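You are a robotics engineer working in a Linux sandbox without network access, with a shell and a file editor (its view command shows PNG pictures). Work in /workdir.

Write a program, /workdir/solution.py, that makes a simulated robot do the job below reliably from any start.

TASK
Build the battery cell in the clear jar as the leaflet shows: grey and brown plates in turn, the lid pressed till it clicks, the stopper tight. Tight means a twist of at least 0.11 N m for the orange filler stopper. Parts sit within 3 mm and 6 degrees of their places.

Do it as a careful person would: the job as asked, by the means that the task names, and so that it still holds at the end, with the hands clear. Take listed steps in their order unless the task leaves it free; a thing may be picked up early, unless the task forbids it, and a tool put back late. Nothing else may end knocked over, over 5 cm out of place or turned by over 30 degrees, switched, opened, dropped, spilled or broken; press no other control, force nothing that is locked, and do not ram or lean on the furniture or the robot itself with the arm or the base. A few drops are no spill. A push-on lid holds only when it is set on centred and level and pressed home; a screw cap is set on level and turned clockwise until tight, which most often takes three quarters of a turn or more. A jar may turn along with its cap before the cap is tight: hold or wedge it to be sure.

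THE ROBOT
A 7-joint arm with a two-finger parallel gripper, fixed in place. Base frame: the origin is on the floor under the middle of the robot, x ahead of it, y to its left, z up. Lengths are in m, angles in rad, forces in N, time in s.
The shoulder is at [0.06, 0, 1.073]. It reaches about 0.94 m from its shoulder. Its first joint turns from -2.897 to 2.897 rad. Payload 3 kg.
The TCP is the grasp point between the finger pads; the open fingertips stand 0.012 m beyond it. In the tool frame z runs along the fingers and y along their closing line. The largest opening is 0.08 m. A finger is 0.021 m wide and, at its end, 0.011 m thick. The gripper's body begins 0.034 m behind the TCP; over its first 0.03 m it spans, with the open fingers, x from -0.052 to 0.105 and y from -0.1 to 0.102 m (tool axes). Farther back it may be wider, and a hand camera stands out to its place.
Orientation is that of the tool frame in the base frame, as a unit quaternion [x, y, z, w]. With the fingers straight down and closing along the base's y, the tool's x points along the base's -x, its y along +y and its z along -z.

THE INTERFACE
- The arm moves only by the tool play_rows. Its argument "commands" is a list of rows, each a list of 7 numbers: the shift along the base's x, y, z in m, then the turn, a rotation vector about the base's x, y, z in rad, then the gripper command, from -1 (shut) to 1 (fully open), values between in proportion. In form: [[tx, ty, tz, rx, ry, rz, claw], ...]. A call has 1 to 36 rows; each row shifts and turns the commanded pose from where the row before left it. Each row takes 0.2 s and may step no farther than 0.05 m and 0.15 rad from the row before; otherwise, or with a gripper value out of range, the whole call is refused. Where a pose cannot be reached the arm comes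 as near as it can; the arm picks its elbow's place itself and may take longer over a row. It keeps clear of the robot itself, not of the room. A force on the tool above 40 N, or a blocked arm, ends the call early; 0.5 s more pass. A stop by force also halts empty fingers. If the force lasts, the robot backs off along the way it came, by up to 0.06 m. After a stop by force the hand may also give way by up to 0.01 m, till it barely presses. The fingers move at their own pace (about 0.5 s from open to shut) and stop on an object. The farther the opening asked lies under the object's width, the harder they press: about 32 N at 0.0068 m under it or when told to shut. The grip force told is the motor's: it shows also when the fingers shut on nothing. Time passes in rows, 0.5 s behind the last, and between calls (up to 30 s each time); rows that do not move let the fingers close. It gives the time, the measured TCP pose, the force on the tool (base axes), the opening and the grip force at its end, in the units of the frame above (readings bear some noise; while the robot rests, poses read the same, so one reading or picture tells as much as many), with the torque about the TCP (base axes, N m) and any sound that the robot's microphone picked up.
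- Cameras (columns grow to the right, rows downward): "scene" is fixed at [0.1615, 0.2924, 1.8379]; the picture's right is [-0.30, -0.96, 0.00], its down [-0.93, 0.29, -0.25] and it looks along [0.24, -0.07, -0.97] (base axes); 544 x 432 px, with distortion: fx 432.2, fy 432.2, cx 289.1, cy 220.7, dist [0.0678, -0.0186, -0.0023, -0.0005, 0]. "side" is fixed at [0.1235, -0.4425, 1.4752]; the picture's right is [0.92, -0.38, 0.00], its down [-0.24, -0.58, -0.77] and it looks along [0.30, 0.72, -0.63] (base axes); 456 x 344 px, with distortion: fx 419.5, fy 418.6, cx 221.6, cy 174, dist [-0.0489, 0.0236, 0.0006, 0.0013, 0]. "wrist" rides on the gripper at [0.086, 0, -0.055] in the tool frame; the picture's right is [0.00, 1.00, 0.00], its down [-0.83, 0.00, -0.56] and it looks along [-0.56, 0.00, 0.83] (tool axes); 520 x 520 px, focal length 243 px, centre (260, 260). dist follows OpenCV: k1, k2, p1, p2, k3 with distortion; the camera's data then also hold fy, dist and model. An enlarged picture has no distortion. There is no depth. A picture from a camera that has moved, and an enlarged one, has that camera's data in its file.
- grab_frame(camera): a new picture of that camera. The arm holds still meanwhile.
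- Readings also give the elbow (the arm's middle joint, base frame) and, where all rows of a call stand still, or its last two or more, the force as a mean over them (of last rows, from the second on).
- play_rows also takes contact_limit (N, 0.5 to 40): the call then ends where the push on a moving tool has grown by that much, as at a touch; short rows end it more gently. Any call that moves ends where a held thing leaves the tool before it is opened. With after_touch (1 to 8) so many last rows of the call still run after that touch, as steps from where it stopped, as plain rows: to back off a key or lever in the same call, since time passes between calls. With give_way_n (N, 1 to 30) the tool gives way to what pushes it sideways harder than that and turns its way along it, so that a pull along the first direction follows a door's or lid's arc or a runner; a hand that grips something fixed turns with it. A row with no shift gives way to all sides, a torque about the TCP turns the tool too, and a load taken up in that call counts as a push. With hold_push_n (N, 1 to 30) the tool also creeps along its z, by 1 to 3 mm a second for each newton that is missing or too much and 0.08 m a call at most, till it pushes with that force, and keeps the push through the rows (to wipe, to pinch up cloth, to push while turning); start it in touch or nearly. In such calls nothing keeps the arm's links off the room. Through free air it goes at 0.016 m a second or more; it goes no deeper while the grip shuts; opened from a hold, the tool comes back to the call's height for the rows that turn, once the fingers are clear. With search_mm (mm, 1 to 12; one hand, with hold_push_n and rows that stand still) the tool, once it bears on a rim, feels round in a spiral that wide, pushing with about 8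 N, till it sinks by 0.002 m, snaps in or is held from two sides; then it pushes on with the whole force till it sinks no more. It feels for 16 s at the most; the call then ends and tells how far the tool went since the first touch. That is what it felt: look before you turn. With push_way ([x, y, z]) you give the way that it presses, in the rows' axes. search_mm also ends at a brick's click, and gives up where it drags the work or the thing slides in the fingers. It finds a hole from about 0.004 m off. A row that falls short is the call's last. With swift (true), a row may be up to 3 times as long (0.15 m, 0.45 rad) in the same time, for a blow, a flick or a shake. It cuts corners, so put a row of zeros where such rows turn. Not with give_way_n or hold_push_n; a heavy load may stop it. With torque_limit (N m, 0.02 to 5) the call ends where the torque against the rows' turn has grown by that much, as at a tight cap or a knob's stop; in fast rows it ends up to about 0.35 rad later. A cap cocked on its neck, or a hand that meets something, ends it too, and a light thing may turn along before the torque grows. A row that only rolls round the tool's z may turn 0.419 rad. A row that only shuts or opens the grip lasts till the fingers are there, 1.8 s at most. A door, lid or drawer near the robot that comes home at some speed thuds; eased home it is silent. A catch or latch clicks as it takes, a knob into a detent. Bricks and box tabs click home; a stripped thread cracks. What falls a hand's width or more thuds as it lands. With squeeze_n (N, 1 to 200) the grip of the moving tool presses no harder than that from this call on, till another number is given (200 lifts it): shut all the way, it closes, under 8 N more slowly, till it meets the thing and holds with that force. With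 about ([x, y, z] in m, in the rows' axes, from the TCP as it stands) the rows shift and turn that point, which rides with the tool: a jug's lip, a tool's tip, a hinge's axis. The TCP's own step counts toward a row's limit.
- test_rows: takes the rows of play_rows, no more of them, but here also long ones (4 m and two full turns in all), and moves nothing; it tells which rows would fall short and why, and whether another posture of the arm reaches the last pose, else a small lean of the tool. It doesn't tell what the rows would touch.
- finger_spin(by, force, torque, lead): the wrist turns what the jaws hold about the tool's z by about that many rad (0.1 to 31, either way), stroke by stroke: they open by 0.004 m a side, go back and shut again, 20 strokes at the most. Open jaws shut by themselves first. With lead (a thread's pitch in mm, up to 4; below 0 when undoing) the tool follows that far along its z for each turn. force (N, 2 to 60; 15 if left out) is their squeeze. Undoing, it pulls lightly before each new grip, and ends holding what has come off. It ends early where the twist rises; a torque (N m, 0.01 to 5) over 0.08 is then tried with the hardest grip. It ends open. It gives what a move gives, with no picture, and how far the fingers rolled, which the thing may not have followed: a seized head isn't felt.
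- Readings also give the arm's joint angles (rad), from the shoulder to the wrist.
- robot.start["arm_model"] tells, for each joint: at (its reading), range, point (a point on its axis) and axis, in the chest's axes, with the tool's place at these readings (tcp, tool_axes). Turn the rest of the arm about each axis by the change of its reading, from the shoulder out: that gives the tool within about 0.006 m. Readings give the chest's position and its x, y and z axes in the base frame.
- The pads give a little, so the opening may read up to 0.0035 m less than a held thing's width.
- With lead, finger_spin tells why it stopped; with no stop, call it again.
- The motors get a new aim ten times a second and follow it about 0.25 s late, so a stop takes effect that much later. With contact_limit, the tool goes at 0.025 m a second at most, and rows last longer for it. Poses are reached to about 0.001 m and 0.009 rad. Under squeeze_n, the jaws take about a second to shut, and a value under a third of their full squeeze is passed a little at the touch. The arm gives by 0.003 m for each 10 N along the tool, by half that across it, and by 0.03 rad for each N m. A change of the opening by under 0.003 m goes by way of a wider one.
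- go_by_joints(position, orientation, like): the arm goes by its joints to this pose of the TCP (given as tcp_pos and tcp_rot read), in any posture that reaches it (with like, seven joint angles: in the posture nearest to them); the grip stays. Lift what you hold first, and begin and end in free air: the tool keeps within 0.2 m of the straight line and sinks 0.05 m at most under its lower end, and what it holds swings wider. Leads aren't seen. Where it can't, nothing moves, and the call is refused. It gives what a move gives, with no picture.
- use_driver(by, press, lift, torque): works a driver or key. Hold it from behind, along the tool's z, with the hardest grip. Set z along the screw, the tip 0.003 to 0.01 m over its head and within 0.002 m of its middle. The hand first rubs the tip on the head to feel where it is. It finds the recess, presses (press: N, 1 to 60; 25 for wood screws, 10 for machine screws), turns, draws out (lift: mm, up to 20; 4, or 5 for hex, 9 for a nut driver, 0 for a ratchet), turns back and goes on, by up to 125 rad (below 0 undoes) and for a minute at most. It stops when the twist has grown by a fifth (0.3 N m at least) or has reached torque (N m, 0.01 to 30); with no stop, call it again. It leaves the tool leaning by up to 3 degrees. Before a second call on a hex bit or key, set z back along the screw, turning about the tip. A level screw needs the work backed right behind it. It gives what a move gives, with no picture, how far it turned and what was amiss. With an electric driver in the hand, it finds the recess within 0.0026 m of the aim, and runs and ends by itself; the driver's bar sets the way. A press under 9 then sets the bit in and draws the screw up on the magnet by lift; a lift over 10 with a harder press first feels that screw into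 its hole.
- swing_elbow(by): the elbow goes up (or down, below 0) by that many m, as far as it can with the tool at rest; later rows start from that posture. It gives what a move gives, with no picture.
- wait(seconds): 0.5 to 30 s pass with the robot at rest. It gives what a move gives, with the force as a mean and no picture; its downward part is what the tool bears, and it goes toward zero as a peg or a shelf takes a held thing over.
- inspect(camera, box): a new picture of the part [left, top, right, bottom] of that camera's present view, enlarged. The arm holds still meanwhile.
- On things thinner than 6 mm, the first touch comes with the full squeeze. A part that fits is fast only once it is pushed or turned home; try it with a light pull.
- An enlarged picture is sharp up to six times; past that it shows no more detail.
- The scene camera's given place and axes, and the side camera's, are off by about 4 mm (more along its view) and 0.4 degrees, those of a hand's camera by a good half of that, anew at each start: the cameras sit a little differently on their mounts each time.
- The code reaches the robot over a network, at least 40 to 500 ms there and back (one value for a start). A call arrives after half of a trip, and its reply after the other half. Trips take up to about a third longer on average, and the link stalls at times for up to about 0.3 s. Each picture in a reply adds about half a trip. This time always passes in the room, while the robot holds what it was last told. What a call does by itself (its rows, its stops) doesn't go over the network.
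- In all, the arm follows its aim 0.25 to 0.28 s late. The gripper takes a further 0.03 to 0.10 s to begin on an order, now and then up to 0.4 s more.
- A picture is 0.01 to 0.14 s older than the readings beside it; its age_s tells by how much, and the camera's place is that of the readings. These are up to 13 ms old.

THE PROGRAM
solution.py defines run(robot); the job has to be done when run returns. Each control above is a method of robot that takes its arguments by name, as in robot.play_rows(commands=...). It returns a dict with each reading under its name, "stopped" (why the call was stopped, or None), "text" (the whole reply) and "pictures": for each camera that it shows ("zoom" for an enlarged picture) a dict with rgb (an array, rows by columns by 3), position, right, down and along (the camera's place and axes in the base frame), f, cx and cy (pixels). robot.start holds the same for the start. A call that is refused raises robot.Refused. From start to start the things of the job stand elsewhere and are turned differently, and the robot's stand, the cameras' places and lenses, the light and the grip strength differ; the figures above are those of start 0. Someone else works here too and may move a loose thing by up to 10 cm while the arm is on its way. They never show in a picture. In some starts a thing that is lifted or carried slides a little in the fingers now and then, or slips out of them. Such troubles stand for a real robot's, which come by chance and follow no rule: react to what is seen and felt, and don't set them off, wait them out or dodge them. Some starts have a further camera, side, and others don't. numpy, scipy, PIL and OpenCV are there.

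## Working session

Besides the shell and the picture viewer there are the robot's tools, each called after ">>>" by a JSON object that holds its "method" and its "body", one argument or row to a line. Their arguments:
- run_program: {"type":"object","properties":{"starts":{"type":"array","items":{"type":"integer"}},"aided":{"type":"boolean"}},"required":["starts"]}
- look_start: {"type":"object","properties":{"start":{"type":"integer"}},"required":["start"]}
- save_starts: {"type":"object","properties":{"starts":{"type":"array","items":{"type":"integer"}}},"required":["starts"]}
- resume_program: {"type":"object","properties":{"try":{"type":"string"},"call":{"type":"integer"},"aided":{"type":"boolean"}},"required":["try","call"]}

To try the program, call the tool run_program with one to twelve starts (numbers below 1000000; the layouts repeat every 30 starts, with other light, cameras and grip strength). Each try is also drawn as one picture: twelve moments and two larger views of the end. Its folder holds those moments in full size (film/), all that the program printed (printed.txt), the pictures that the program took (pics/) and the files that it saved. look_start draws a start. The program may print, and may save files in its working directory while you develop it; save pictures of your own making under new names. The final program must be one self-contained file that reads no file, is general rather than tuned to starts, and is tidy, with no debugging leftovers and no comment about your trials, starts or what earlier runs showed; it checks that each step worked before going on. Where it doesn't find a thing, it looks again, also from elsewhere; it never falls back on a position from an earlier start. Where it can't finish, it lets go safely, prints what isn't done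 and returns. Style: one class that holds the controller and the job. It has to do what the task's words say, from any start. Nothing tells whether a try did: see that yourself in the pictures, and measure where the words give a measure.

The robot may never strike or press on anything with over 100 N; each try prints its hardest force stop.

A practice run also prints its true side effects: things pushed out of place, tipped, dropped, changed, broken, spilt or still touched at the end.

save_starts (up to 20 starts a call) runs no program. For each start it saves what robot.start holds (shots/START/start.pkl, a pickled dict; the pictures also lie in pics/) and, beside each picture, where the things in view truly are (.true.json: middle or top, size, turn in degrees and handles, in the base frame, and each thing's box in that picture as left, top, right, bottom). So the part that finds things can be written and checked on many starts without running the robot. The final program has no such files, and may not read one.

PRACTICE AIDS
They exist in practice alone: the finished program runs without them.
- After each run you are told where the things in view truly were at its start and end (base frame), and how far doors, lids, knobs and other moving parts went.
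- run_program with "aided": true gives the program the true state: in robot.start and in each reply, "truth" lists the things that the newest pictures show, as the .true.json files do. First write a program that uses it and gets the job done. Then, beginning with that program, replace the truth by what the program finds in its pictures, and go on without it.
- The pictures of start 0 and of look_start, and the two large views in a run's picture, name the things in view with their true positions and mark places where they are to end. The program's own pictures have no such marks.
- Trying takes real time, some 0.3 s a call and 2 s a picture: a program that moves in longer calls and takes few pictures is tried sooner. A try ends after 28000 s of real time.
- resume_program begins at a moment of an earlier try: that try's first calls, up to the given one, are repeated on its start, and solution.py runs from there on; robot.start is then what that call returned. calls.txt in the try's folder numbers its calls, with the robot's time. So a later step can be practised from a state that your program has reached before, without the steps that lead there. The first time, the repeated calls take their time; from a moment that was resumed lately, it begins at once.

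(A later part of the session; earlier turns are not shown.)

>>> {"method": "run_program", "body": {
  "starts": [70,71,72,73,74,75,76,77]
}}

```text
start 70: the program ran to its end; ended at 542 s after 270 calls; force stops 0; side effects: none; picture: runs/028_start70/film.png
truly, at the start (base frame, m): grey negative plate middle [0.1, 0.545, 0.794], turned -31.0 degrees; grey negative plate middle [0.12, 0.579, 0.794], turned -31.0 degrees; grey negative plate middle [0.141, 0.613, 0.794], turned -31.0 degrees; grey negative plate middle [0.162, 0.648, 0.794], turned -31.0 degrees; grey negative plate middle [0.182, 0.682, 0.794], turned -31.0 degrees; long post strap middle [-0.044, 0.736, 0.758], turned -80.0 degrees; brown positive plate middle [0.369, 0.179, 0.794], turned -32.0 degrees; brown positive plate middle [0.39, 0.213, 0.794], turned -32.0 degrees; brown positive plate middle [0.411, 0.247, 0.794], turned -32.0 degrees; brown positive plate middle [0.432, 0.281, 0.794], turned -32.0 degrees; short post strap middle [0.211, 0.327, 0.758], turned -178.0 degrees; black cell lid middle [0.466, 0.409, 0.767], turned 54.0 degrees; orange filler stopper middle [0.291, 0.592, 0.754], turned -80.0 degrees
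truly, at the end (base frame, m): grey negative plate middle [0.277, 0.489, 0.808], turned -45.0 degrees; grey negative plate middle [0.267, 0.478, 0.808], turned -45.0 degrees; grey negative plate middle [0.255, 0.466, 0.808], turned -45.0 degrees; grey negative plate middle [0.244, 0.456, 0.808], turned -45.0 degrees; grey negative plate middle [0.232, 0.444, 0.808], turned -45.0 degrees; long post strap middle [0.237, 0.484, 0.867], turned -46.0 degrees; brown positive plate middle [0.272, 0.483, 0.808], turned -45.0 degrees; brown positive plate middle [0.261, 0.472, 0.808], turned -45.0 degrees; brown positive plate middle [0.25, 0.461, 0.808], turned -45.0 degrees; brown positive plate middle [0.238, 0.45, 0.808], turned -45.0 degrees; short post strap middle [0.272, 0.449, 0.867], turned 134.0 degrees; black cell lid middle [0.255, 0.467, 0.854], turned -45.0 degrees; orange filler stopper middle [0.255, 0.467, 0.887], turned 170.0 degrees; clear cell jar middle [0.255, 0.467, 0.792], turned -45.0 degrees

start 71: the program ran to its end; ended at 514 s after 251 calls; force stops 0; side effects: none; picture: runs/028_start71/film.png
truly, at the start (base frame, m): grey negative plate middle [0.452, -0.489, 0.794], turned -175.0 degrees; grey negative plate middle [0.455, -0.529, 0.794], turned -175.0 degrees; grey negative plate middle [0.459, -0.569, 0.794], turned -175.0 degrees; grey negative plate middle [0.462, -0.609, 0.794], turned -175.0 degrees; grey negative plate middle [0.465, -0.648, 0.794], turned -175.0 degrees; long post strap middle [0.217, -0.344, 0.758], turned -129.0 degrees; brown positive plate middle [0.043, -0.357, 0.794], turned 168.0 degrees; brown positive plate middle [0.035, -0.396, 0.794], turned 168.0 degrees; brown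 positive plate middle [0.027, -0.435, 0.794], turned 168.0 degrees; brown positive plate middle [0.019, -0.475, 0.794], turned 168.0 degrees; short post strap middle [-0.187, -0.478, 0.758], turned -112.0 degrees; black cell lid middle [0.325, -0.57, 0.767], turned 1.0 degrees; orange filler stopper middle [0.2, -0.601, 0.754], turned 92.0 degrees; clear cell jar middle [0.2, -0.46, 0.792], turned 180.0 degrees; brown plate board middle [0.031, -0.416, 0.753], turned 168.0 degrees
truly, at the end (base frame, m): grey negative plate middle [0.199, -0.493, 0.808], turned 180.0 degrees; grey negative plate middle [0.199, -0.476, 0.808], turned 180.0 degrees; grey negative plate middle [0.199, -0.461, 0.808], turned 180.0 degrees; grey negative plate middle [0.199, -0.444, 0.808], turned 180.0 degrees; grey negative plate middle [0.199, -0.428, 0.808], turned 180.0 degrees; long post strap middle [0.224, -0.461, 0.867], turned 179.0 degrees; brown positive plate middle [0.199, -0.485, 0.808], turned 180.0 degrees; brown positive plate middle [0.199, -0.469, 0.808], turned 180.0 degrees; brown positive plate middle [0.199, -0.453, 0.808], turned 180.0 degrees; brown positive plate middle [0.2, -0.436, 0.808], turned 180.0 degrees; short post strap middle [0.174, -0.461, 0.867], turned -1.0 degrees; black cell lid middle [0.2, -0.46, 0.854], turned 180.0 degrees; orange filler stopper middle [0.2, -0.46, 0.887], turned 1.0 degrees; clear cell jar middle [0.2, -0.46, 0.792], turned 180.0 degrees; brown plate board middle [0.031, -0.416, 0.753], turned 168.0 degrees; vent rest middle [0.12, -0.605, 0.748], turned 180.0 degrees

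start 72: the program ran to its end; ended at 522 s after 248 calls; force stops 0; side effects: none; picture: runs/028_start72/film.png
truly, at the start (base frame, m): grey negative plate middle [0.382, 0.428, 0.794], turned -106.0 degrees; grey negative plate middle [0.421, 0.417, 0.794], turned -106.0 degrees; grey negative plate middle [0.459, 0.406, 0.794], turned -106.0 degrees; grey negative plate middle [0.497, 0.394, 0.794], turned -106.0 degrees; grey negative plate middle [0.536, 0.383, 0.794], turned -106.0 degrees; long post strap middle [0.464, 0.643, 0.758], turned -27.0 degrees; brown positive plate middle [0.558, 0.005, 0.794], turned -103.0 degrees; brown positive plate middle [0.597, -0.004, 0.794], turned -103.0 degrees; brown positive plate middle [0.636, -0.012, 0.794], turned -103.0 degrees; brown positive plate middle [0.675, -0.021, 0.794], turned -103.0 degrees; short post strap middle [0.486, -0.192, 0.758], turned 115.0 degrees; black cell lid middle [0.679, 0.244, 0.767], turned 8.0 degrees; orange filler stopper middle [0.618, 0.181, 0.754], turned -94.0 degrees; clear cell jar middle [0.51, 0.2, 0.792], turned -90.0 degrees; grey plate board middle [0.459, 0.406, 0.753], turned -106.0 degrees; vent rest middle [0.655, 0.12, 0.748], turned -90.0 degrees
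truly, at the end (base frame, m): grey negative plate middle [0.542, 0.2, 0.808], turned -90.0 degrees; grey negative plate middle [0.526, 0.2, 0.808], turned -90.0 degrees; grey negative plate middle [0.509, 0.199, 0.808], turned -90.0 degrees; grey negative plate middle [0.494, 0.199, 0.808], turned -90.0 degrees; grey negative plate middle [0.478, 0.199, 0.808], turned -90.0 degrees; long post strap middle [0.509, 0.224, 0.867], turned -90.0 degrees; brown positive plate middle [0.533, 0.2, 0.808], turned -90.0 degrees; brown positive plate middle [0.518, 0.199, 0.808], turned -90.0 degrees; brown positive plate middle [0.502, 0.2, 0.808], turned -90.0 degrees; brown positive plate middle [0.486, 0.199, 0.808], turned -90.0 degrees; short post strap middle [0.51, 0.174, 0.867], turned 90.0 degrees; black cell lid middle [0.51, 0.2, 0.854], turned -90.0 degrees; orange filler stopper middle [0.51, 0.2, 0.887], turned -136.0 degrees; clear cell jar middle [0.51, 0.2, 0.792], turned -90.0 degrees

start 73: the program ran to its end; ended at 509 s after 246 calls; force stops 0; side effects: none; picture: runs/028_start73/film.png
truly, at the start (base frame, m): grey negative plate middle [0.397, 0.517, 0.794], turned -87.0 degrees; grey negative plate middle [0.437, 0.519, 0.794], turned -87.0 degrees; grey negative plate middle [0.477, 0.521, 0.794], turned -87.0 degrees; grey negative plate middle [0.517, 0.523, 0.794], turned -87.0 degrees; grey negative plate middle [0.557, 0.525, 0.794], turned -87.0 degrees; long post strap middle [0.518, 0.63, 0.758], turned -66.0 degrees; brown positive plate middle [0.432, 0.026, 0.794], turned -93.0 degrees; brown positive plate middle [0.472, 0.023, 0.794], turned -93.0 degrees; brown positive plate middle [0.512, 0.021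, 0.794], turned -93.0 degrees; brown positive plate middle [0.552, 0.019, 0.794], turned -93.0 degrees; short post strap middle [0.407, 0.181, 0.758], turned -149.0 degrees; black cell lid middle [0.666, 0.506, 0.767], turned 180.0 degrees; orange filler stopper middle [0.699, 0.079, 0.754], turned -94.0 degrees; brown plate board middle [0.492, 0.022, 0.753], turned -93.0 degrees; clear cell jar middle [0.51, 0.3, 0.792], turned -90.0 degrees; vent rest middle [0.655, 0.22, 0.748], turned -90.0 degrees
truly, at the end (base frame, m): grey negative plate middle [0.542, 0.3, 0.808], turned -90.0 degrees; grey negative plate middle [0.526, 0.3, 0.808], turned -90.0 degrees; grey negative plate middle [0.51, 0.3, 0.808], turned -90.0 degrees; grey negative plate middle [0.494, 0.301, 0.808], turned -90.0 degrees; grey negative plate middle [0.478, 0.301, 0.808], turned -90.0 degrees; long post strap middle [0.51, 0.326, 0.867], turned -91.0 degrees; brown positive plate middle [0.534, 0.299, 0.808], turned -90.0 degrees; brown positive plate middle [0.518, 0.3, 0.808], turned -90.0 degrees; brown positive plate middle [0.502, 0.3, 0.808], turned -90.0 degrees; brown positive plate middle [0.486, 0.301, 0.808], turned -90.0 degrees; short post strap middle [0.51, 0.275, 0.867], turned -91.0 degrees; black cell lid middle [0.51, 0.3, 0.854], turned -90.0 degrees; orange filler stopper middle [0.51, 0.3, 0.887], turned -49.0 degrees; clear cell jar middle [0.51, 0.3, 0.792], turned -90.0 degrees; brown plate board middle [0.492, 0.022, 0.753], turned -93.0 degrees

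start 74: the program ran to its end; ended at 658 s after 284 calls; force stops 0; side effects: none; picture: runs/028_start74/film.png
truly, at the start (base frame, m): grey negative plate middle [0.076, 0.69, 0.794], turned -55.0 degrees; grey negative plate middle [0.109, 0.713, 0.794], turned -55.0 degrees; grey negative plate middle [0.142, 0.736, 0.794], turned -55.0 degrees; grey negative plate middle [0.175, 0.758, 0.794], turned -55.0 degrees; grey negative plate middle [0.208, 0.781, 0.794], turned -55.0 degrees; long post strap middle [-0.017, 0.826, 0.758], turned -35.0 degrees; brown positive plate middle [0.434, 0.27, 0.794], turned -58.0 degrees; brown positive plate middle [0.468, 0.291, 0.794], turned -58.0 degrees; brown positive plate middle [0.502, 0.312, 0.794], turned -58.0 degrees; brown positive plate middle [0.536, 0.333, 0.794], turned -58.0 degrees; short post strap middle [0.518, 0.468, 0.758], turned -99.0 degrees; black cell lid middle [0.293, 0.683, 0.767], turned 37.0 degrees; orange filler stopper middle [0.142, 0.479, 0.754], turned -51.0 degrees; clear cell jar middle [0.29, 0.502, 0.792], turned -45.0 degrees; brown plate board middle [0.485, 0.302, 0.753], turned -58.0 degrees; vent rest middle [0.449, 0.548, 0.748], turned -45.0 degrees
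truly, at the end (base frame, m): grey negative plate middle [0.313, 0.525, 0.808], turned -45.0 degrees; grey negative plate middle [0.302, 0.514, 0.808], turned -45.0 degrees; grey negative plate middle [0.29, 0.503, 0.808], turned -45.0 degrees; grey negative plate middle [0.278, 0.491, 0.808], turned -45.0 degrees; grey negative plate middle [0.267, 0.48, 0.808], turned -45.0 degrees; long post strap middle [0.273, 0.521, 0.867], turned -45.0 degrees; brown positive plate middle [0.307, 0.52, 0.808], turned -45.0 degrees; brown positive plate middle [0.295, 0.509, 0.808], turned -45.0 degrees; brown positive plate middle [0.284, 0.497, 0.808], turned -45.0 degrees; brown positive plate middle [0.273, 0.486, 0.808], turned -45.0 degrees; short post strap middle [0.308, 0.486, 0.867], turned -45.0 degrees; black cell lid middle [0.29, 0.502, 0.853], turned -45.0 degrees; orange filler stopper middle [0.29, 0.502, 0.887], turned 17.0 degrees; clear cell jar middle [0.29, 0.502, 0.792], turned -45.0 degrees

start 75: the program ran to its end; ended at 575 s after 276 calls; force stops 0; side effects: none; picture: runs/028_start75/film.png
truly, at the start (base frame, m): grey negative plate middle [0.142, 0.73, 0.794], turned -53.0 degrees; grey negative plate middle [0.174, 0.754, 0.794], turned -53.0 degrees; grey negative plate middle [0.206, 0.777, 0.794], turned -53.0 degrees; grey negative plate middle [0.238, 0.801, 0.794], turned -53.0 degrees; grey negative plate middle [0.27, 0.825, 0.794], turned -53.0 degrees; long post strap middle [0.103, 0.6, 0.758], turned 49.0 degrees; brown positive plate middle [0.378, 0.33, 0.794], turned -21.0 degrees; brown positive plate middle [0.392, 0.368, 0.794], turned -21.0 degrees; brown positive plate middle [0.406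, 0.405, 0.794], turned -21.0 degrees; brown positive plate middle [0.421, 0.442, 0.794], turned -21.0 degrees; short post strap middle [0.588, 0.389, 0.758], turned -97.0 degrees; black cell lid middle [0.384, 0.734, 0.767], turned 139.0 degrees; orange filler stopper middle [0.228, 0.513, 0.754], turned 42.0 degrees; clear cell jar middle [0.29, 0.573, 0.792], turned -45.0 degrees; brown plate board middle [0.399, 0.386, 0.753], turned -21.0 degrees
truly, at the end (base frame, m): grey negative plate middle [0.313, 0.595, 0.808], turned -45.0 degrees; grey negative plate middle [0.301, 0.584, 0.808], turned -45.0 degrees; grey negative plate middle [0.291, 0.572, 0.808], turned -45.0 degrees; grey negative plate middle [0.279, 0.562, 0.808], turned -45.0 degrees; grey negative plate middle [0.268, 0.551, 0.808], turned -45.0 degrees; long post strap middle [0.273, 0.591, 0.867], turned -45.0 degrees; brown positive plate middle [0.307, 0.59, 0.808], turned -45.0 degrees; brown positive plate middle [0.296, 0.579, 0.808], turned -45.0 degrees; brown positive plate middle [0.285, 0.568, 0.808], turned -45.0 degrees; brown positive plate middle [0.273, 0.556, 0.808], turned -45.0 degrees; short post strap middle [0.308, 0.556, 0.867], turned -45.0 degrees; black cell lid middle [0.291, 0.573, 0.854], turned -45.0 degrees; orange filler stopper middle [0.291, 0.573, 0.887], turned 85.0 degrees; clear cell jar middle [0.291, 0.573, 0.792], turned -45.0 degrees; brown plate board middle [0.399, 0.386, 0.753], turned -21.0 degrees

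start 76: the program ran to its end; ended at 727 s after 317 calls; force stops 0; side effects: none; picture: runs/028_start76/film.png
truly, at the start (base frame, m): grey negative plate middle [0.079, 0.593, 0.794], turned -44.0 degrees; grey negative plate middle [0.107, 0.622, 0.794], turned -44.0 degrees; grey negative plate middle [0.135, 0.65, 0.794], turned -44.0 degrees; grey negative plate middle [0.163, 0.679, 0.794], turned -44.0 degrees; grey negative plate middle [0.191, 0.707, 0.794], turned -44.0 degrees; long post strap middle [0.186, 0.346, 0.758], turned 75.0 degrees; brown positive plate middle [0.431, 0.285, 0.794], turned -63.0 degrees; brown positive plate middle [0.467, 0.303, 0.794], turned -63.0 degrees; brown positive plate middle [0.502, 0.322, 0.794], turned -63.0 degrees; brown positive plate middle [0.538, 0.34, 0.794], turned -63.0 degrees; short post strap middle [0.548, 0.14, 0.758], turned 105.0 degrees; black cell lid middle [0.057, 0.825, 0.767], turned 170.0 degrees; orange filler stopper middle [0.345, 0.37, 0.76], turned 99.0 degrees; clear cell jar middle [0.29, 0.431, 0.792], turned -45.0 degrees; vent rest middle [0.449, 0.477, 0.748], turned -45.0 degrees; grey plate board middle [0.135, 0.65, 0.753], turned -44.0 degrees
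truly, at the end (base frame, m): grey negative plate middle [0.313, 0.454, 0.808], turned -45.0 degrees; grey negative plate middle [0.302, 0.443, 0.808], turned -45.0 degrees; grey negative plate middle [0.29, 0.432, 0.808], turned -45.0 degrees; grey negative plate middle [0.278, 0.421, 0.808], turned -45.0 degrees; grey negative plate middle [0.267, 0.409, 0.808], turned -46.0 degrees; long post strap middle [0.272, 0.45, 0.867], turned 134.0 degrees; brown positive plate middle [0.307, 0.448, 0.808], turned -46.0 degrees; brown positive plate middle [0.296, 0.437, 0.808], turned -45.0 degrees; brown positive plate middle [0.284, 0.426, 0.808], turned -45.0 degrees; brown positive plate middle [0.272, 0.415, 0.808], turned -45.0 degrees; short post strap middle [0.308, 0.414, 0.867], turned 134.0 degrees; black cell lid middle [0.29, 0.431, 0.854], turned -46.0 degrees; orange filler stopper middle [0.29, 0.431, 0.887], turned -22.0 degrees; clear cell jar middle [0.29, 0.432, 0.792], turned -45.0 degrees

start 77: the program ran to its end; ended at 579 s after 277 calls; force stops 0; side effects: none; picture: runs/028_start77/film.png
truly, at the start (base frame, m): grey negative plate middle [-0.012, 0.526, 0.794], turned -37.0 degrees; grey negative plate middle [0.012, 0.558, 0.794], turned -37.0 degrees; grey negative plate middle [0.036, 0.59, 0.794], turned -37.0 degrees; grey negative plate middle [0.06, 0.622, 0.794], turned -37.0 degrees; grey negative plate middle [0.084, 0.654, 0.794], turned -37.0 degrees; long post strap middle [0.257, 0.805, 0.758], turned -142.0 degrees; brown positive plate middle [0.314, 0.264, 0.794], turned -77.0 degrees; brown positive plate middle [0.353, 0.272, 0.794], turned -77.0 degrees; brown positive plate middle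 [0.392, 0.281, 0.794], turned -77.0 degrees; brown positive plate middle [0.431, 0.29, 0.794], turned -77.0 degrees; short post strap middle [0.528, 0.205, 0.758], turned 146.0 degrees; black cell lid middle [0.239, 0.659, 0.767], turned -82.0 degrees; orange filler stopper middle [0.52, 0.331, 0.754], turned -42.0 degrees; brown plate board middle [0.372, 0.277, 0.753], turned -77.0 degrees
truly, at the end (base frame, m): grey negative plate middle [0.243, 0.524, 0.808], turned -46.0 degrees; grey negative plate middle [0.231, 0.513, 0.808], turned -46.0 degrees; grey negative plate middle [0.22, 0.502, 0.808], turned -46.0 degrees; grey negative plate middle [0.209, 0.491, 0.808], turned -45.0 degrees; grey negative plate middle [0.197, 0.479, 0.808], turned -45.0 degrees; long post strap middle [0.202, 0.52, 0.867], turned -46.0 degrees; brown positive plate middle [0.237, 0.519, 0.808], turned -45.0 degrees; brown positive plate middle [0.225, 0.508, 0.808], turned -45.0 degrees; brown positive plate middle [0.214, 0.497, 0.808], turned -45.0 degrees; brown positive plate middle [0.202, 0.486, 0.808], turned -45.0 degrees; short post strap middle [0.237, 0.484, 0.867], turned 133.0 degrees; black cell lid middle [0.22, 0.502, 0.853], turned -45.0 degrees; orange filler stopper middle [0.22, 0.502, 0.887], turned 25.0 degrees; clear cell jar middle [0.219, 0.502, 0.792], turned -45.0 degrees; brown plate board middle [0.372, 0.277, 0.753], turned -77.0 degrees
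```

```bash
cd /workdir; ./sm 028 110 20; grep -h -A3 "finger_spin" runs/028_start70/calls.txt | head -8 | cut -c1-300
```

```text
== 028_start70
[76|423] HEARD snap;[85|535] spin rose 11.903 [ 0.7  0.2  0.4  2.4 -0.1  0.6  0.5];[86|538] height 0.0473;The cell is built.;real 563 cpu 63;
== 028_start71
[75|399] HEARD snap;[84|508] spin rose 11.729 [-1.   0.1 -0.3  2.5  0.1  0.6  0.5];[85|510] height 0.0475;The cell is built.;real 538 cpu 52;
== 028_start72
[76|400] HEARD snap;[85|516] spin rose 11.886 [ 0.2  0.1  0.2  2.4 -0.   0.6  0.4];[86|518] height 0.0476;The cell is built.;real 572 cpu 70;
== 028_start73
[73|391] HEARD snap;[82|502] spin rose 11.903 [ 0.4  0.2  0.2  2.2 -0.1  0.7  0.7];[83|505] height 0.0477;The cell is built.;real 547 cpu 52;
== 028_start74
[67|406] STOPPED stopped in row 8: the held thing left the tool; the commanded pose is now the measured one;the short strap slipped out of the fingers.;[82|508] HEARD snap;[91|600] STOPPED it has come off its thread and is still held;[91|600] HEARD pop;[91|600] spin it has come off its thread and is still held 7.156 [ 1.7  0.3 -0.6  2.2  0.3  0.7  2.1];[91|601] HEARD snap;[92|603] height 0.0486;[92|650] spin rose 5.131 [ 1.4  0.3 -0.2  2.2  0.1  0.7 -0.5];[93|653] height 0.0472;The cell is built.;real 651 cpu 66;
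== 028_start75
[83|457] HEARD snap;[92|569] spin rose 12.06 [ 0.9  0.4  0.3  2.  -0.2  0.8  0.6];[93|571] height 0.0474;The cell is built.;real 620 cpu 66;
== 028_start76
[92|561] HEARD snap;[101|634] STOPPED it has come off its thread and is still held;[101|634] spin it has come off its thread and is still held 0.367 [ 1.3  0.1 -0.2  2.4  0.   0.6 -1.2];[102|637] height 0.0533;[102|653] STOPPED it has come off its thread and is still held;[102|653] spin it has come off its thread and is still held 1.047 [ 1.3  0.1 -0.2  2.4  0.   0.6 -0.5];[103|656] height 0.0526;[103|720] spin rose 11.24 [ 0.7  0.1  0.4  2.4 -0.1  0.6 -0.3];[104|723] height 0.0472;The cell is built.;real 745 cpu 95;
== 028_start77
[74|437] HEARD snap;[83|531] STOPPED it has come off its thread and is still held;[83|531] spin it has come off its thread and is still held 6.458 [ 0.6  0.2  0.6  2.3 -0.2  0.7 -1.3];[84|534] height 0.0498;[84|572] spin rose 5.62 [ 0.8  0.2  0.4  2.3 -0.1  0.6  0.4];[85|574] height 0.047;The cell is built.;real 581 cpu 50;
265 535.0 s finger_spin
266 536.3 s play_rows
267 537.8 s play_rows
268 537.9 s inspect
```

>>> {"method": "run_program", "body": {
  "starts": [78,79,90,91,92,93,94,95,96,97,98,99]
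}}

```text
start 78: the program ran to its end; ended at 621 s after 307 calls; force stops 0; side effects: none; picture: runs/029_start78/film.png
truly, at the start (base frame, m): grey negative plate middle [0.078, 0.729, 0.794], turned -36.0 degrees; grey negative plate middle [0.101, 0.761, 0.794], turned -36.0 degrees; grey negative plate middle [0.125, 0.793, 0.794], turned -36.0 degrees; grey negative plate middle [0.148, 0.826, 0.794], turned -36.0 degrees; grey negative plate middle [0.172, 0.858, 0.794], turned -36.0 degrees; long post strap middle [0.156, 0.516, 0.758], turned 39.0 degrees; brown positive plate middle [0.419, 0.395, 0.794], turned -38.0 degrees; brown positive plate middle [0.444, 0.427, 0.794], turned -38.0 degrees; brown positive plate middle [0.469, 0.458, 0.794], turned -38.0 degrees; brown positive plate middle [0.494, 0.49, 0.794], turned -38.0 degrees; short post strap middle [0.355, 0.343, 0.758], turned 159.0 degrees; black cell lid middle [0.286, 0.747, 0.767], turned 62.0 degrees; orange filler stopper middle [0.549, 0.582, 0.754], turned 34.0 degrees; brown plate board middle [0.456, 0.442, 0.753], turned -38.0 degrees; clear cell jar middle [0.255, 0.608, 0.792], turned -45.0 degrees
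truly, at the end (base frame, m): grey negative plate middle [0.277, 0.631, 0.808], turned -45.0 degrees; grey negative plate middle [0.266, 0.62, 0.808], turned -45.0 degrees; grey negative plate middle [0.255, 0.608, 0.808], turned -45.0 degrees; grey negative plate middle [0.244, 0.596, 0.808], turned -45.0 degrees; grey negative plate middle [0.232, 0.585, 0.808], turned -45.0 degrees; long post strap middle [0.238, 0.626, 0.867], turned 135.0 degrees; brown positive plate middle [0.272, 0.624, 0.808], turned -45.0 degrees; brown positive plate middle [0.26, 0.614, 0.808], turned -45.0 degrees; brown positive plate middle [0.249, 0.602, 0.808], turned -45.0 degrees; brown positive plate middle [0.238, 0.591, 0.808], turned -45.0 degrees; short post strap middle [0.273, 0.59, 0.867], turned 135.0 degrees; black cell lid middle [0.255, 0.607, 0.854], turned -45.0 degrees; orange filler stopper middle [0.255, 0.607, 0.887], turned 78.0 degrees; clear cell jar middle [0.255, 0.608, 0.792], turned -45.0 degrees

start 79: the program ran to its end; ended at 677 s after 281 calls; force stops 0; side effects: none; picture: runs/029_start79/film.png
truly, at the start (base frame, m): grey negative plate middle [0.064, 0.667, 0.794], turned -65.0 degrees; grey negative plate middle [0.101, 0.684, 0.794], turned -65.0 degrees; grey negative plate middle [0.137, 0.701, 0.794], turned -65.0 degrees; grey negative plate middle [0.173, 0.717, 0.794], turned -65.0 degrees; grey negative plate middle [0.209, 0.734, 0.794], turned -65.0 degrees; long post strap middle [-0.032, 0.614, 0.758], turned -52.0 degrees; brown positive plate middle [0.36, 0.263, 0.794], turned -38.0 degrees; brown positive plate middle [0.385, 0.295, 0.794], turned -38.0 degrees; brown positive plate middle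 [0.409, 0.326, 0.794], turned -38.0 degrees; brown positive plate middle [0.434, 0.357, 0.794], turned -38.0 degrees; short post strap middle [0.546, 0.515, 0.758], turned 6.0 degrees; black cell lid middle [0.358, 0.675, 0.767], turned -41.0 degrees; orange filler stopper middle [0.378, 0.583, 0.754], turned -48.0 degrees; grey plate board middle [0.137, 0.701, 0.753], turned -65.0 degrees; clear cell jar middle [0.29, 0.502, 0.792], turned -45.0 degrees
truly, at the end (base frame, m): grey negative plate middle [0.312, 0.525, 0.808], turned -45.0 degrees; grey negative plate middle [0.301, 0.514, 0.808], turned -45.0 degrees; grey negative plate middle [0.29, 0.503, 0.808], turned -45.0 degrees; grey negative plate middle [0.278, 0.491, 0.808], turned -45.0 degrees; grey negative plate middle [0.266, 0.48, 0.808], turned -45.0 degrees; long post strap middle [0.272, 0.521, 0.867], turned -45.0 degrees; brown positive plate middle [0.306, 0.52, 0.808], turned -45.0 degrees; brown positive plate middle [0.295, 0.508, 0.808], turned -45.0 degrees; brown positive plate middle [0.284, 0.497, 0.808], turned -45.0 degrees; brown positive plate middle [0.272, 0.485, 0.808], turned -45.0 degrees; short post strap middle [0.307, 0.485, 0.867], turned -45.0 degrees; black cell lid middle [0.29, 0.502, 0.854], turned -46.0 degrees; orange filler stopper middle [0.29, 0.502, 0.887], turned -113.0 degrees; clear cell jar middle [0.29, 0.502, 0.792], turned -45.0 degrees; brown plate board middle [0.397, 0.311, 0.753], turned -38.0 degrees

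start 90: the program did not end by itself; ended at 442 s after 230 calls; force stops 0; side effects: none; picture: runs/029_start90/film.png
truly, at the start (base frame, m): grey negative plate middle [0.325, 0.494, 0.794], turned -107.0 degrees; grey negative plate middle [0.364, 0.482, 0.794], turned -107.0 degrees; grey negative plate middle [0.402, 0.47, 0.794], turned -107.0 degrees; grey negative plate middle [0.44, 0.458, 0.794], turned -107.0 degrees; grey negative plate middle [0.478, 0.446, 0.794], turned -107.0 degrees; long post strap middle [0.658, 0.623, 0.758], turned -113.0 degrees; brown positive plate middle [0.4, -0.024, 0.794], turned -104.0 degrees; brown positive plate middle [0.438, -0.034, 0.794], turned -104.0 degrees; brown positive plate middle [0.477, -0.044, 0.794], turned -104.0 degrees; brown positive plate middle [0.516, -0.054, 0.794], turned -104.0 degrees; short post strap middle [0.331, 0.217, 0.758], turned -96.0 degrees; black cell lid middle [0.742, 0.04, 0.767], turned 116.0 degrees; orange filler stopper middle [0.611, 0.173, 0.754], turned 15.0 degrees; clear cell jar middle [0.46, 0.25, 0.792], turned -90.0 degrees; brown plate board middle [0.458, -0.039, 0.753], turned -104.0 degrees; vent rest middle [0.607, 0.108, 0.748], turned -76.0 degrees
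truly, at the end (base frame, m): grey negative plate middle [0.491, 0.249, 0.808], turned -90.0 degrees; grey negative plate middle [0.476, 0.249, 0.808], turned -90.0 degrees; grey negative plate middle [0.459, 0.249, 0.808], turned -90.0 degrees; grey negative plate middle [0.444, 0.249, 0.808], turned -90.0 degrees; grey negative plate middle [0.427, 0.249, 0.808], turned -90.0 degrees; long post strap middle [0.46, 0.274, 0.867], turned 90.0 degrees; brown positive plate middle [0.483, 0.249, 0.808], turned -90.0 degrees; brown positive plate middle [0.467, 0.249, 0.808], turned -90.0 degrees; brown positive plate middle [0.451, 0.249, 0.808], turned -90.0 degrees; brown positive plate middle [0.435, 0.25, 0.808], turned -90.0 degrees; short post strap middle [0.46, 0.225, 0.867], turned -90.0 degrees; black cell lid middle [0.46, 0.25, 0.854], turned -90.0 degrees; orange filler stopper middle [0.611, 0.173, 0.754], turned 15.0 degrees; vent rest middle [0.607, 0.108, 0.748], turned -76.0 degrees; clear cell jar middle [0.46, 0.25, 0.792], turned -90.0 degrees; brown plate board middle [0.458, -0.039, 0.753], turned -104.0 degrees

start 91: the program ran to its end; ended at 636 s after 272 calls; force stops 0; side effects: none; picture: runs/029_start91/film.png
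truly, at the start (base frame, m): grey negative plate middle [0.078, 0.669, 0.794], turned -63.0 degrees; grey negative plate middle [0.113, 0.688, 0.794], turned -63.0 degrees; grey negative plate middle [0.149, 0.706, 0.794], turned -63.0 degrees; grey negative plate middle [0.184, 0.724, 0.794], turned -63.0 degrees; grey negative plate middle [0.22, 0.743, 0.794], turned -63.0 degrees; long post strap middle [0.076, 0.513, 0.758], turned -110.0 degrees; brown positive plate middle [0.476, 0.358, 0.794], turned -33.0 degrees; brown positive plate middle [0.498, 0.391, 0.794], turned -33.0 degrees; brown positive plate middle [0.52, 0.425, 0.794], turned -33.0 degrees; brown positive plate middle [0.541, 0.458, 0.794], turned -33.0 degrees; short post strap middle [0.442, 0.256, 0.758], turned -17.0 degrees; black cell lid middle [0.39, 0.659, 0.767], turned 154.0 degrees; orange filler stopper middle [0.381, 0.434, 0.754], turned -148.0 degrees; clear cell jar middle [0.29, 0.502, 0.792], turned -45.0 degrees; brown plate board middle [0.509, 0.408, 0.753], turned -33.0 degrees; vent rest middle [0.449, 0.548, 0.748], turned -45.0 degrees
truly, at the end (base frame, m): grey negative plate middle [0.312, 0.524, 0.808], turned -45.0 degrees; grey negative plate middle [0.301, 0.512, 0.808], turned -45.0 degrees; grey negative plate middle [0.29, 0.502, 0.808], turned -45.0 degrees; grey negative plate middle [0.278, 0.49, 0.808], turned -45.0 degrees; grey negative plate middle [0.267, 0.479, 0.808], turned -45.0 degrees; long post strap middle [0.272, 0.518, 0.867], turned -45.0 degrees; brown positive plate middle [0.307, 0.519, 0.808], turned -45.0 degrees; brown positive plate middle [0.296, 0.507, 0.808], turned -45.0 degrees; brown positive plate middle [0.284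, 0.496, 0.808], turned -45.0 degrees; brown positive plate middle [0.273, 0.485, 0.808], turned -45.0 degrees; short post strap middle [0.308, 0.483, 0.867], turned -45.0 degrees; black cell lid middle [0.29, 0.501, 0.854], turned -45.0 degrees; orange filler stopper middle [0.29, 0.501, 0.887], turned -151.0 degrees; clear cell jar middle [0.29, 0.502, 0.792], turned -45.0 degrees

start 92: the program ran to its end; ended at 611 s after 300 calls; force stops 0; side effects: none; picture: runs/029_start92/film.png
truly, at the start (base frame, m): grey negative plate middle [0.447, 0.362, 0.794], turned -66.0 degrees; grey negative plate middle [0.484, 0.378, 0.794], turned -66.0 degrees; grey negative plate middle [0.52, 0.395, 0.794], turned -66.0 degrees; grey negative plate middle [0.557, 0.411, 0.794], turned -66.0 degrees; grey negative plate middle [0.593, 0.427, 0.794], turned -66.0 degrees; long post strap middle [0.322, 0.304, 0.758], turned 81.0 degrees; brown positive plate middle [0.399, -0.014, 0.794], turned -112.0 degrees; brown positive plate middle [0.436, -0.029, 0.794], turned -112.0 degrees; brown positive plate middle [0.474, -0.044, 0.794], turned -112.0 degrees; brown positive plate middle [0.511, -0.058, 0.794], turned -112.0 degrees; short post strap middle [0.528, -0.215, 0.758], turned 38.0 degrees; black cell lid middle [0.607, 0.219, 0.767], turned 83.0 degrees; orange filler stopper middle [0.705, -0.05, 0.754], turned -1.0 degrees; brown plate board middle [0.455, -0.036, 0.753], turned -112.0 degrees; vent rest middle [0.605, 0.07, 0.748], turned -90.0 degrees; clear cell jar middle [0.46, 0.15, 0.792], turned -90.0 degrees
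truly, at the end (base frame, m): grey negative plate middle [0.493, 0.15, 0.808], turned -90.0 degrees; grey negative plate middle [0.477, 0.15, 0.808], turned -90.0 degrees; grey negative plate middle [0.461, 0.15, 0.808], turned -90.0 degrees; grey negative plate middle [0.445, 0.15, 0.808], turned -90.0 degrees; grey negative plate middle [0.429, 0.15, 0.808], turned -90.0 degrees; long post strap middle [0.461, 0.175, 0.867], turned 90.0 degrees; brown positive plate middle [0.485, 0.151, 0.808], turned -90.0 degrees; brown positive plate middle [0.469, 0.15, 0.808], turned -90.0 degrees; brown positive plate middle [0.453, 0.15, 0.808], turned -90.0 degrees; brown positive plate middle [0.437, 0.15, 0.808], turned -90.0 degrees; short post strap middle [0.461, 0.125, 0.867], turned 90.0 degrees; black cell lid middle [0.46, 0.15, 0.855], turned -90.0 degrees; orange filler stopper middle [0.46, 0.15, 0.888], turned 53.0 degrees; clear cell jar middle [0.46, 0.15, 0.792], turned -90.0 degrees; vent rest middle [0.605, 0.07, 0.748], turned -90.0 degrees; brown plate board middle [0.455, -0.036, 0.753], turned -112.0 degrees

start 93: the program did not end by itself; ended at 88 s after 31 calls; force stops 0; side effects: none; picture: runs/029_start93/film.png
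truly, at the start (base frame, m): grey negative plate middle [0.068, 0.592, 0.794], turned -42.0 degrees; grey negative plate middle [0.095, 0.621, 0.794], turned -42.0 degrees; grey negative plate middle [0.122, 0.651, 0.794], turned -42.0 degrees; grey negative plate middle [0.149, 0.68, 0.794], turned -42.0 degrees; grey negative plate middle [0.176, 0.71, 0.794], turned -42.0 degrees; long post strap middle [0.06, 0.807, 0.758], turned -54.0 degrees; brown positive plate middle [0.363, 0.276, 0.794], turned -48.0 degrees; brown positive plate middle [0.393, 0.302, 0.794], turned -48.0 degrees; brown positive plate middle [0.423, 0.329, 0.794], turned -48.0 degrees; brown positive plate middle [0.453, 0.356, 0.794], turned -48.0 degrees; short post strap middle [0.528, 0.484, 0.758], turned -111.0 degrees; black cell lid middle [0.254, 0.807, 0.767], turned 149.0 degrees; orange filler stopper middle [0.22, 0.427, 0.754], turned -90.0 degrees; grey plate board middle [0.122, 0.651, 0.753], turned -42.0 degrees; clear cell jar middle [0.29, 0.502, 0.792], turned -45.0 degrees
truly, at the end (base frame, m): grey negative plate middle [0.068, 0.592, 0.794], turned -42.0 degrees; grey negative plate middle [0.095, 0.621, 0.794], turned -42.0 degrees; grey negative plate middle [0.122, 0.651, 0.794], turned -42.0 degrees; grey negative plate middle [0.149, 0.68, 0.794], turned -42.0 degrees; grey negative plate middle [0.176, 0.71, 0.794], turned -42.0 degrees; long post strap middle [0.06, 0.807, 0.758], turned -54.0 degrees; brown positive plate middle [0.363, 0.276, 0.794], turned -48.0 degrees; brown positive plate middle [0.393, 0.302, 0.794], turned -48.0 degrees; brown positive plate middle [0.423, 0.329, 0.794], turned -48.0 degrees; brown positive plate middle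 [0.453, 0.356, 0.794], turned -48.0 degrees; short post strap middle [0.528, 0.484, 0.758], turned -111.0 degrees; black cell lid middle [0.254, 0.807, 0.767], turned 149.0 degrees; orange filler stopper middle [0.22, 0.427, 0.754], turned -90.0 degrees; clear cell jar middle [0.29, 0.502, 0.792], turned -45.0 degrees; brown plate board middle [0.408, 0.316, 0.753], turned -48.0 degrees; vent rest middle [0.449, 0.548, 0.748], turned -45.0 degrees

start 94: the program ran to its end; ended at 526 s after 267 calls; force stops 0; side effects: none; picture: runs/029_start94/film.png
truly, at the start (base frame, m): grey negative plate middle [0.44, 0.471, 0.794], turned -91.0 degrees; grey negative plate middle [0.48, 0.47, 0.794], turned -91.0 degrees; grey negative plate middle [0.52, 0.469, 0.794], turned -91.0 degrees; grey negative plate middle [0.559, 0.468, 0.794], turned -91.0 degrees; grey negative plate middle [0.599, 0.467, 0.794], turned -91.0 degrees; long post strap middle [0.71, 0.469, 0.758], turned 74.0 degrees; brown positive plate middle [0.521, -0.019, 0.794], turned -88.0 degrees; brown positive plate middle [0.561, -0.018, 0.794], turned -88.0 degrees; brown positive plate middle [0.601, -0.016, 0.794], turned -88.0 degrees; brown positive plate middle [0.641, -0.015, 0.794], turned -88.0 degrees; short post strap middle [0.367, 0.091, 0.758], turned 15.0 degrees; black cell lid middle [0.702, 0.282, 0.767], turned -127.0 degrees; orange filler stopper middle [0.461, 0.155, 0.754], turned 65.0 degrees; clear cell jar middle [0.51, 0.25, 0.792], turned -90.0 degrees; grey plate board middle [0.52, 0.469, 0.753], turned -91.0 degrees; vent rest middle [0.655, 0.17, 0.748], turned -90.0 degrees
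truly, at the end (base frame, m): grey negative plate middle [0.542, 0.25, 0.808], turned -90.0 degrees; grey negative plate middle [0.526, 0.25, 0.808], turned -90.0 degrees; grey negative plate middle [0.51, 0.25, 0.808], turned -90.0 degrees; grey negative plate middle [0.494, 0.25, 0.808], turned -90.0 degrees; grey negative plate middle [0.478, 0.25, 0.808], turned -90.0 degrees; long post strap middle [0.511, 0.276, 0.867], turned 89.0 degrees; brown positive plate middle [0.534, 0.25, 0.808], turned -90.0 degrees; brown positive plate middle [0.518, 0.25, 0.808], turned -90.0 degrees; brown positive plate middle [0.502, 0.25, 0.808], turned -90.0 degrees; brown positive plate middle [0.486, 0.25, 0.808], turned -90.0 degrees; short post strap middle [0.511, 0.225, 0.867], turned 90.0 degrees; black cell lid middle [0.51, 0.25, 0.854], turned -90.0 degrees; orange filler stopper middle [0.51, 0.25, 0.887], turned 51.0 degrees; clear cell jar middle [0.51, 0.25, 0.792], turned -90.0 degrees

start 95: the program ran to its end; ended at 603 s after 307 calls; force stops 0; side effects: none; picture: runs/029_start95/film.png
truly, at the start (base frame, m): grey negative plate middle [0.38, 0.384, 0.794], turned -82.0 degrees; grey negative plate middle [0.419, 0.39, 0.794], turned -82.0 degrees; grey negative plate middle [0.459, 0.396, 0.794], turned -82.0 degrees; grey negative plate middle [0.499, 0.401, 0.794], turned -82.0 degrees; grey negative plate middle [0.538, 0.407, 0.794], turned -82.0 degrees; long post strap middle [0.46, 0.53, 0.758], turned 96.0 degrees; brown positive plate middle [0.388, -0.046, 0.794], turned -56.0 degrees; brown positive plate middle [0.421, -0.024, 0.794], turned -56.0 degrees; brown positive plate middle [0.455, -0.002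, 0.794], turned -56.0 degrees; brown positive plate middle [0.488, 0.02, 0.794], turned -56.0 degrees; short post strap middle [0.364, -0.239, 0.758], turned 142.0 degrees; black cell lid middle [0.633, -0.018, 0.767], turned -113.0 degrees; orange filler stopper middle [0.678, 0.219, 0.754], turned 171.0 degrees; brown plate board middle [0.438, -0.013, 0.753], turned -56.0 degrees
truly, at the end (base frame, m): grey negative plate middle [0.492, 0.2, 0.808], turned -90.0 degrees; grey negative plate middle [0.476, 0.2, 0.808], turned -90.0 degrees; grey negative plate middle [0.46, 0.2, 0.808], turned -90.0 degrees; grey negative plate middle [0.444, 0.2, 0.808], turned -90.0 degrees; grey negative plate middle [0.428, 0.2, 0.808], turned -90.0 degrees; long post strap middle [0.461, 0.224, 0.867], turned 90.0 degrees; brown positive plate middle [0.484, 0.199, 0.808], turned -90.0 degrees; brown positive plate middle [0.468, 0.199, 0.808], turned -90.0 degrees; brown positive plate middle [0.452, 0.2, 0.808], turned -90.0 degrees; brown positive plate middle [0.436, 0.199, 0.808], turned -90.0 degrees; short post strap middle [0.46, 0.174, 0.867], turned -91.0 degrees; black cell lid middle [0.46, 0.2, 0.854], turned -90.0 degrees; orange filler stopper middle [0.46, 0.2, 0.887], turned -139.0 degrees; clear cell jar middle [0.46, 0.2, 0.792], turned -90.0 degrees; vent rest middle [0.605, 0.12, 0.748], turned -90.0 degrees; brown plate board middle [0.438, -0.013, 0.753], turned -56.0 degrees

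start 96: the program ran to its end; ended at 592 s after 264 calls; force stops 0; side effects: none; picture: runs/029_start96/film.png
truly, at the start (base frame, m): grey negative plate middle [-0.016, 0.672, 0.794], turned -58.0 degrees; grey negative plate middle [0.018, 0.693, 0.794], turned -58.0 degrees; grey negative plate middle [0.052, 0.714, 0.794], turned -58.0 degrees; grey negative plate middle [0.086, 0.735, 0.794], turned -58.0 degrees; grey negative plate middle [0.12, 0.757, 0.794], turned -58.0 degrees; long post strap middle [0.133, 0.613, 0.758], turned -66.0 degrees; brown positive plate middle [0.262, 0.351, 0.794], turned -79.0 degrees; brown positive plate middle [0.301, 0.359, 0.794], turned -79.0 degrees; brown positive plate middle [0.34, 0.367, 0.794], turned -79.0 degrees; brown positive plate middle [0.38, 0.375, 0.794], turned -79.0 degrees; short post strap middle [0.561, 0.451, 0.758], turned 143.0 degrees; black cell lid middle [0.286, 0.742, 0.767], turned -137.0 degrees; orange filler stopper middle [0.09, 0.549, 0.754], turned -147.0 degrees; brown plate board middle [0.321, 0.363, 0.753], turned -79.0 degrees; clear cell jar middle [0.255, 0.537, 0.792], turned -45.0 degrees; vent rest middle [0.414, 0.583, 0.748], turned -45.0 degrees
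truly, at the end (base frame, m): grey negative plate middle [0.277, 0.561, 0.808], turned -45.0 degrees; grey negative plate middle [0.267, 0.549, 0.808], turned -45.0 degrees; grey negative plate middle [0.255, 0.538, 0.808], turned -45.0 degrees; grey negative plate middle [0.244, 0.526, 0.808], turned -45.0 degrees; grey negative plate middle [0.232, 0.515, 0.808], turned -45.0 degrees; long post strap middle [0.238, 0.555, 0.867], turned -45.0 degrees; brown positive plate middle [0.272, 0.554, 0.808], turned -45.0 degrees; brown positive plate middle [0.261, 0.543, 0.808], turned -45.0 degrees; brown positive plate middle [0.249, 0.532, 0.808], turned -45.0 degrees; brown positive plate middle [0.238, 0.52, 0.808], turned -45.0 degrees; short post strap middle [0.273, 0.519, 0.867], turned 135.0 degrees; black cell lid middle [0.255, 0.538, 0.854], turned -45.0 degrees; orange filler stopper middle [0.255, 0.538, 0.887], turned -166.0 degrees; clear cell jar middle [0.255, 0.538, 0.792], turned -45.0 degrees; brown plate board middle [0.321, 0.363, 0.753], turned -79.0 degrees

start 97: the program ran to its end; ended at 606 s after 304 calls; force stops 0; side effects: none; picture: runs/029_start97/film.png
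truly, at the start (base frame, m): grey negative plate middle [0.039, 0.645, 0.794], turned -23.0 degrees; grey negative plate middle [0.055, 0.682, 0.794], turned -23.0 degrees; grey negative plate middle [0.07, 0.718, 0.794], turned -23.0 degrees; grey negative plate middle [0.086, 0.755, 0.794], turned -23.0 degrees; grey negative plate middle [0.102, 0.792, 0.794], turned -23.0 degrees; long post strap middle [-0.095, 0.785, 0.758], turned 147.0 degrees; brown positive plate middle [0.286, 0.373, 0.794], turned -43.0 degrees; brown positive plate middle [0.313, 0.402, 0.794], turned -43.0 degrees; brown positive plate middle [0.341, 0.431, 0.794], turned -43.0 degrees; brown positive plate middle [0.368, 0.46, 0.794], turned -43.0 degrees; short post strap middle [0.568, 0.573, 0.758], turned 98.0 degrees; black cell lid middle [0.268, 0.813, 0.767], turned 16.0 degrees; orange filler stopper middle [0.464, 0.638, 0.754], turned -10.0 degrees; brown plate board middle [0.327, 0.417, 0.753], turned -43.0 degrees; clear cell jar middle [0.219, 0.643, 0.792], turned -45.0 degrees; vent rest middle [0.378, 0.689, 0.748], turned -45.0 degrees
truly, at the end (base frame, m): grey negative plate middle [0.241, 0.666, 0.808], turned -45.0 degrees; grey negative plate middle [0.23, 0.655, 0.808], turned -45.0 degrees; grey negative plate middle [0.219, 0.644, 0.808], turned -45.0 degrees; grey negative plate middle [0.207, 0.632, 0.808], turned -45.0 degrees; grey negative plate middle [0.196, 0.621, 0.808], turned -45.0 degrees; long post strap middle [0.201, 0.661, 0.867], turned 135.0 degrees; brown positive plate middle [0.235, 0.66, 0.808], turned -45.0 degrees; brown positive plate middle [0.225, 0.649, 0.808], turned -45.0 degrees; brown positive plate middle [0.213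, 0.638, 0.808], turned -45.0 degrees; brown positive plate middle [0.202, 0.626, 0.808], turned -45.0 degrees; short post strap middle [0.236, 0.625, 0.867], turned 135.0 degrees; black cell lid middle [0.219, 0.643, 0.854], turned -45.0 degrees; orange filler stopper middle [0.219, 0.642, 0.887], turned 24.0 degrees; brown plate board middle [0.327, 0.417, 0.753], turned -43.0 degrees; clear cell jar middle [0.219, 0.643, 0.792], turned -45.0 degrees

start 98: the program ran to its end; ended at 554 s after 275 calls; force stops 0; side effects: none; picture: runs/029_start98/film.png
truly, at the start (base frame, m): grey negative plate middle [0.026, 0.557, 0.794], turned -50.0 degrees; grey negative plate middle [0.057, 0.583, 0.794], turned -50.0 degrees; grey negative plate middle [0.088, 0.609, 0.794], turned -50.0 degrees; grey negative plate middle [0.118, 0.634, 0.794], turned -50.0 degrees; grey negative plate middle [0.149, 0.66, 0.794], turned -50.0 degrees; long post strap middle [0.117, 0.451, 0.758], turned -44.0 degrees; brown positive plate middle [0.385, 0.222, 0.794], turned -20.0 degrees; brown positive plate middle [0.399, 0.259, 0.794], turned -20.0 degrees; brown positive plate middle [0.413, 0.297, 0.794], turned -20.0 degrees; brown positive plate middle [0.427, 0.334, 0.794], turned -20.0 degrees; short post strap middle [0.58, 0.222, 0.758], turned 172.0 degrees; black cell lid middle [0.321, 0.629, 0.767], turned -40.0 degrees; orange filler stopper middle [0.589, 0.36, 0.754], turned -45.0 degrees; grey plate board middle [0.088, 0.609, 0.753], turned -50.0 degrees; clear cell jar middle [0.29, 0.431, 0.792], turned -45.0 degrees
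truly, at the end (base frame, m): grey negative plate middle [0.312, 0.454, 0.808], turned -45.0 degrees; grey negative plate middle [0.301, 0.443, 0.808], turned -45.0 degrees; grey negative plate middle [0.289, 0.431, 0.808], turned -45.0 degrees; grey negative plate middle [0.278, 0.42, 0.808], turned -45.0 degrees; grey negative plate middle [0.267, 0.409, 0.808], turned -45.0 degrees; long post strap middle [0.271, 0.449, 0.867], turned -45.0 degrees; brown positive plate middle [0.306, 0.448, 0.808], turned -45.0 degrees; brown positive plate middle [0.295, 0.437, 0.808], turned -45.0 degrees; brown positive plate middle [0.284, 0.426, 0.808], turned -45.0 degrees; brown positive plate middle [0.273, 0.414, 0.808], turned -45.0 degrees; short post strap middle [0.307, 0.413, 0.867], turned 135.0 degrees; black cell lid middle [0.29, 0.43, 0.854], turned -45.0 degrees; orange filler stopper middle [0.29, 0.43, 0.887], turned 23.0 degrees; clear cell jar middle [0.29, 0.431, 0.792], turned -45.0 degrees; brown plate board middle [0.406, 0.278, 0.753], turned -20.0 degrees; vent rest middle [0.449, 0.477, 0.748], turned -45.0 degrees

start 99: the program ran to its end; ended at 551 s after 273 calls; force stops 0; side effects: none; picture: runs/029_start99/film.png
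truly, at the start (base frame, m): grey negative plate middle [0.148, 0.707, 0.794], turned -35.0 degrees; grey negative plate middle [0.171, 0.74, 0.794], turned -35.0 degrees; grey negative plate middle [0.194, 0.773, 0.794], turned -35.0 degrees; grey negative plate middle [0.217, 0.806, 0.794], turned -35.0 degrees; grey negative plate middle [0.24, 0.838, 0.794], turned -35.0 degrees; long post strap middle [0.36, 0.636, 0.758], turned -152.0 degrees; brown positive plate middle [0.414, 0.269, 0.794], turned -14.0 degrees; brown positive plate middle [0.424, 0.308, 0.794], turned -14.0 degrees; brown positive plate middle [0.433, 0.347, 0.794], turned -14.0 degrees; brown positive plate middle [0.443, 0.386, 0.794], turned -14.0 degrees; short post strap middle [0.594, 0.477, 0.758], turned 118.0 degrees; black cell lid middle [0.442, 0.697, 0.767], turned 125.0 degrees; orange filler stopper middle [0.181, 0.571, 0.754], turned -4.0 degrees
truly, at the end (base frame, m): grey negative plate middle [0.348, 0.56, 0.808], turned -46.0 degrees; grey negative plate middle [0.337, 0.549, 0.808], turned -46.0 degrees; grey negative plate middle [0.325, 0.538, 0.808], turned -46.0 degrees; grey negative plate middle [0.314, 0.526, 0.808], turned -46.0 degrees; grey negative plate middle [0.302, 0.515, 0.808], turned -45.0 degrees; long post strap middle [0.308, 0.556, 0.867], turned 135.0 degrees; brown positive plate middle [0.343, 0.554, 0.808], turned -46.0 degrees; brown positive plate middle [0.331, 0.543, 0.808], turned -46.0 degrees; brown positive plate middle [0.32, 0.531, 0.808], turned -46.0 degrees; brown positive plate middle [0.309, 0.52, 0.808], turned -46.0 degrees; short post strap middle [0.343, 0.52, 0.867], turned 134.0 degrees; black cell lid middle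 [0.325, 0.537, 0.855], turned -45.0 degrees; orange filler stopper middle [0.325, 0.537, 0.888], turned -8.0 degrees; clear cell jar middle [0.325, 0.537, 0.792], turned -46.0 degrees; brown plate board middle [0.428, 0.327, 0.753], turned -14.0 degrees
```

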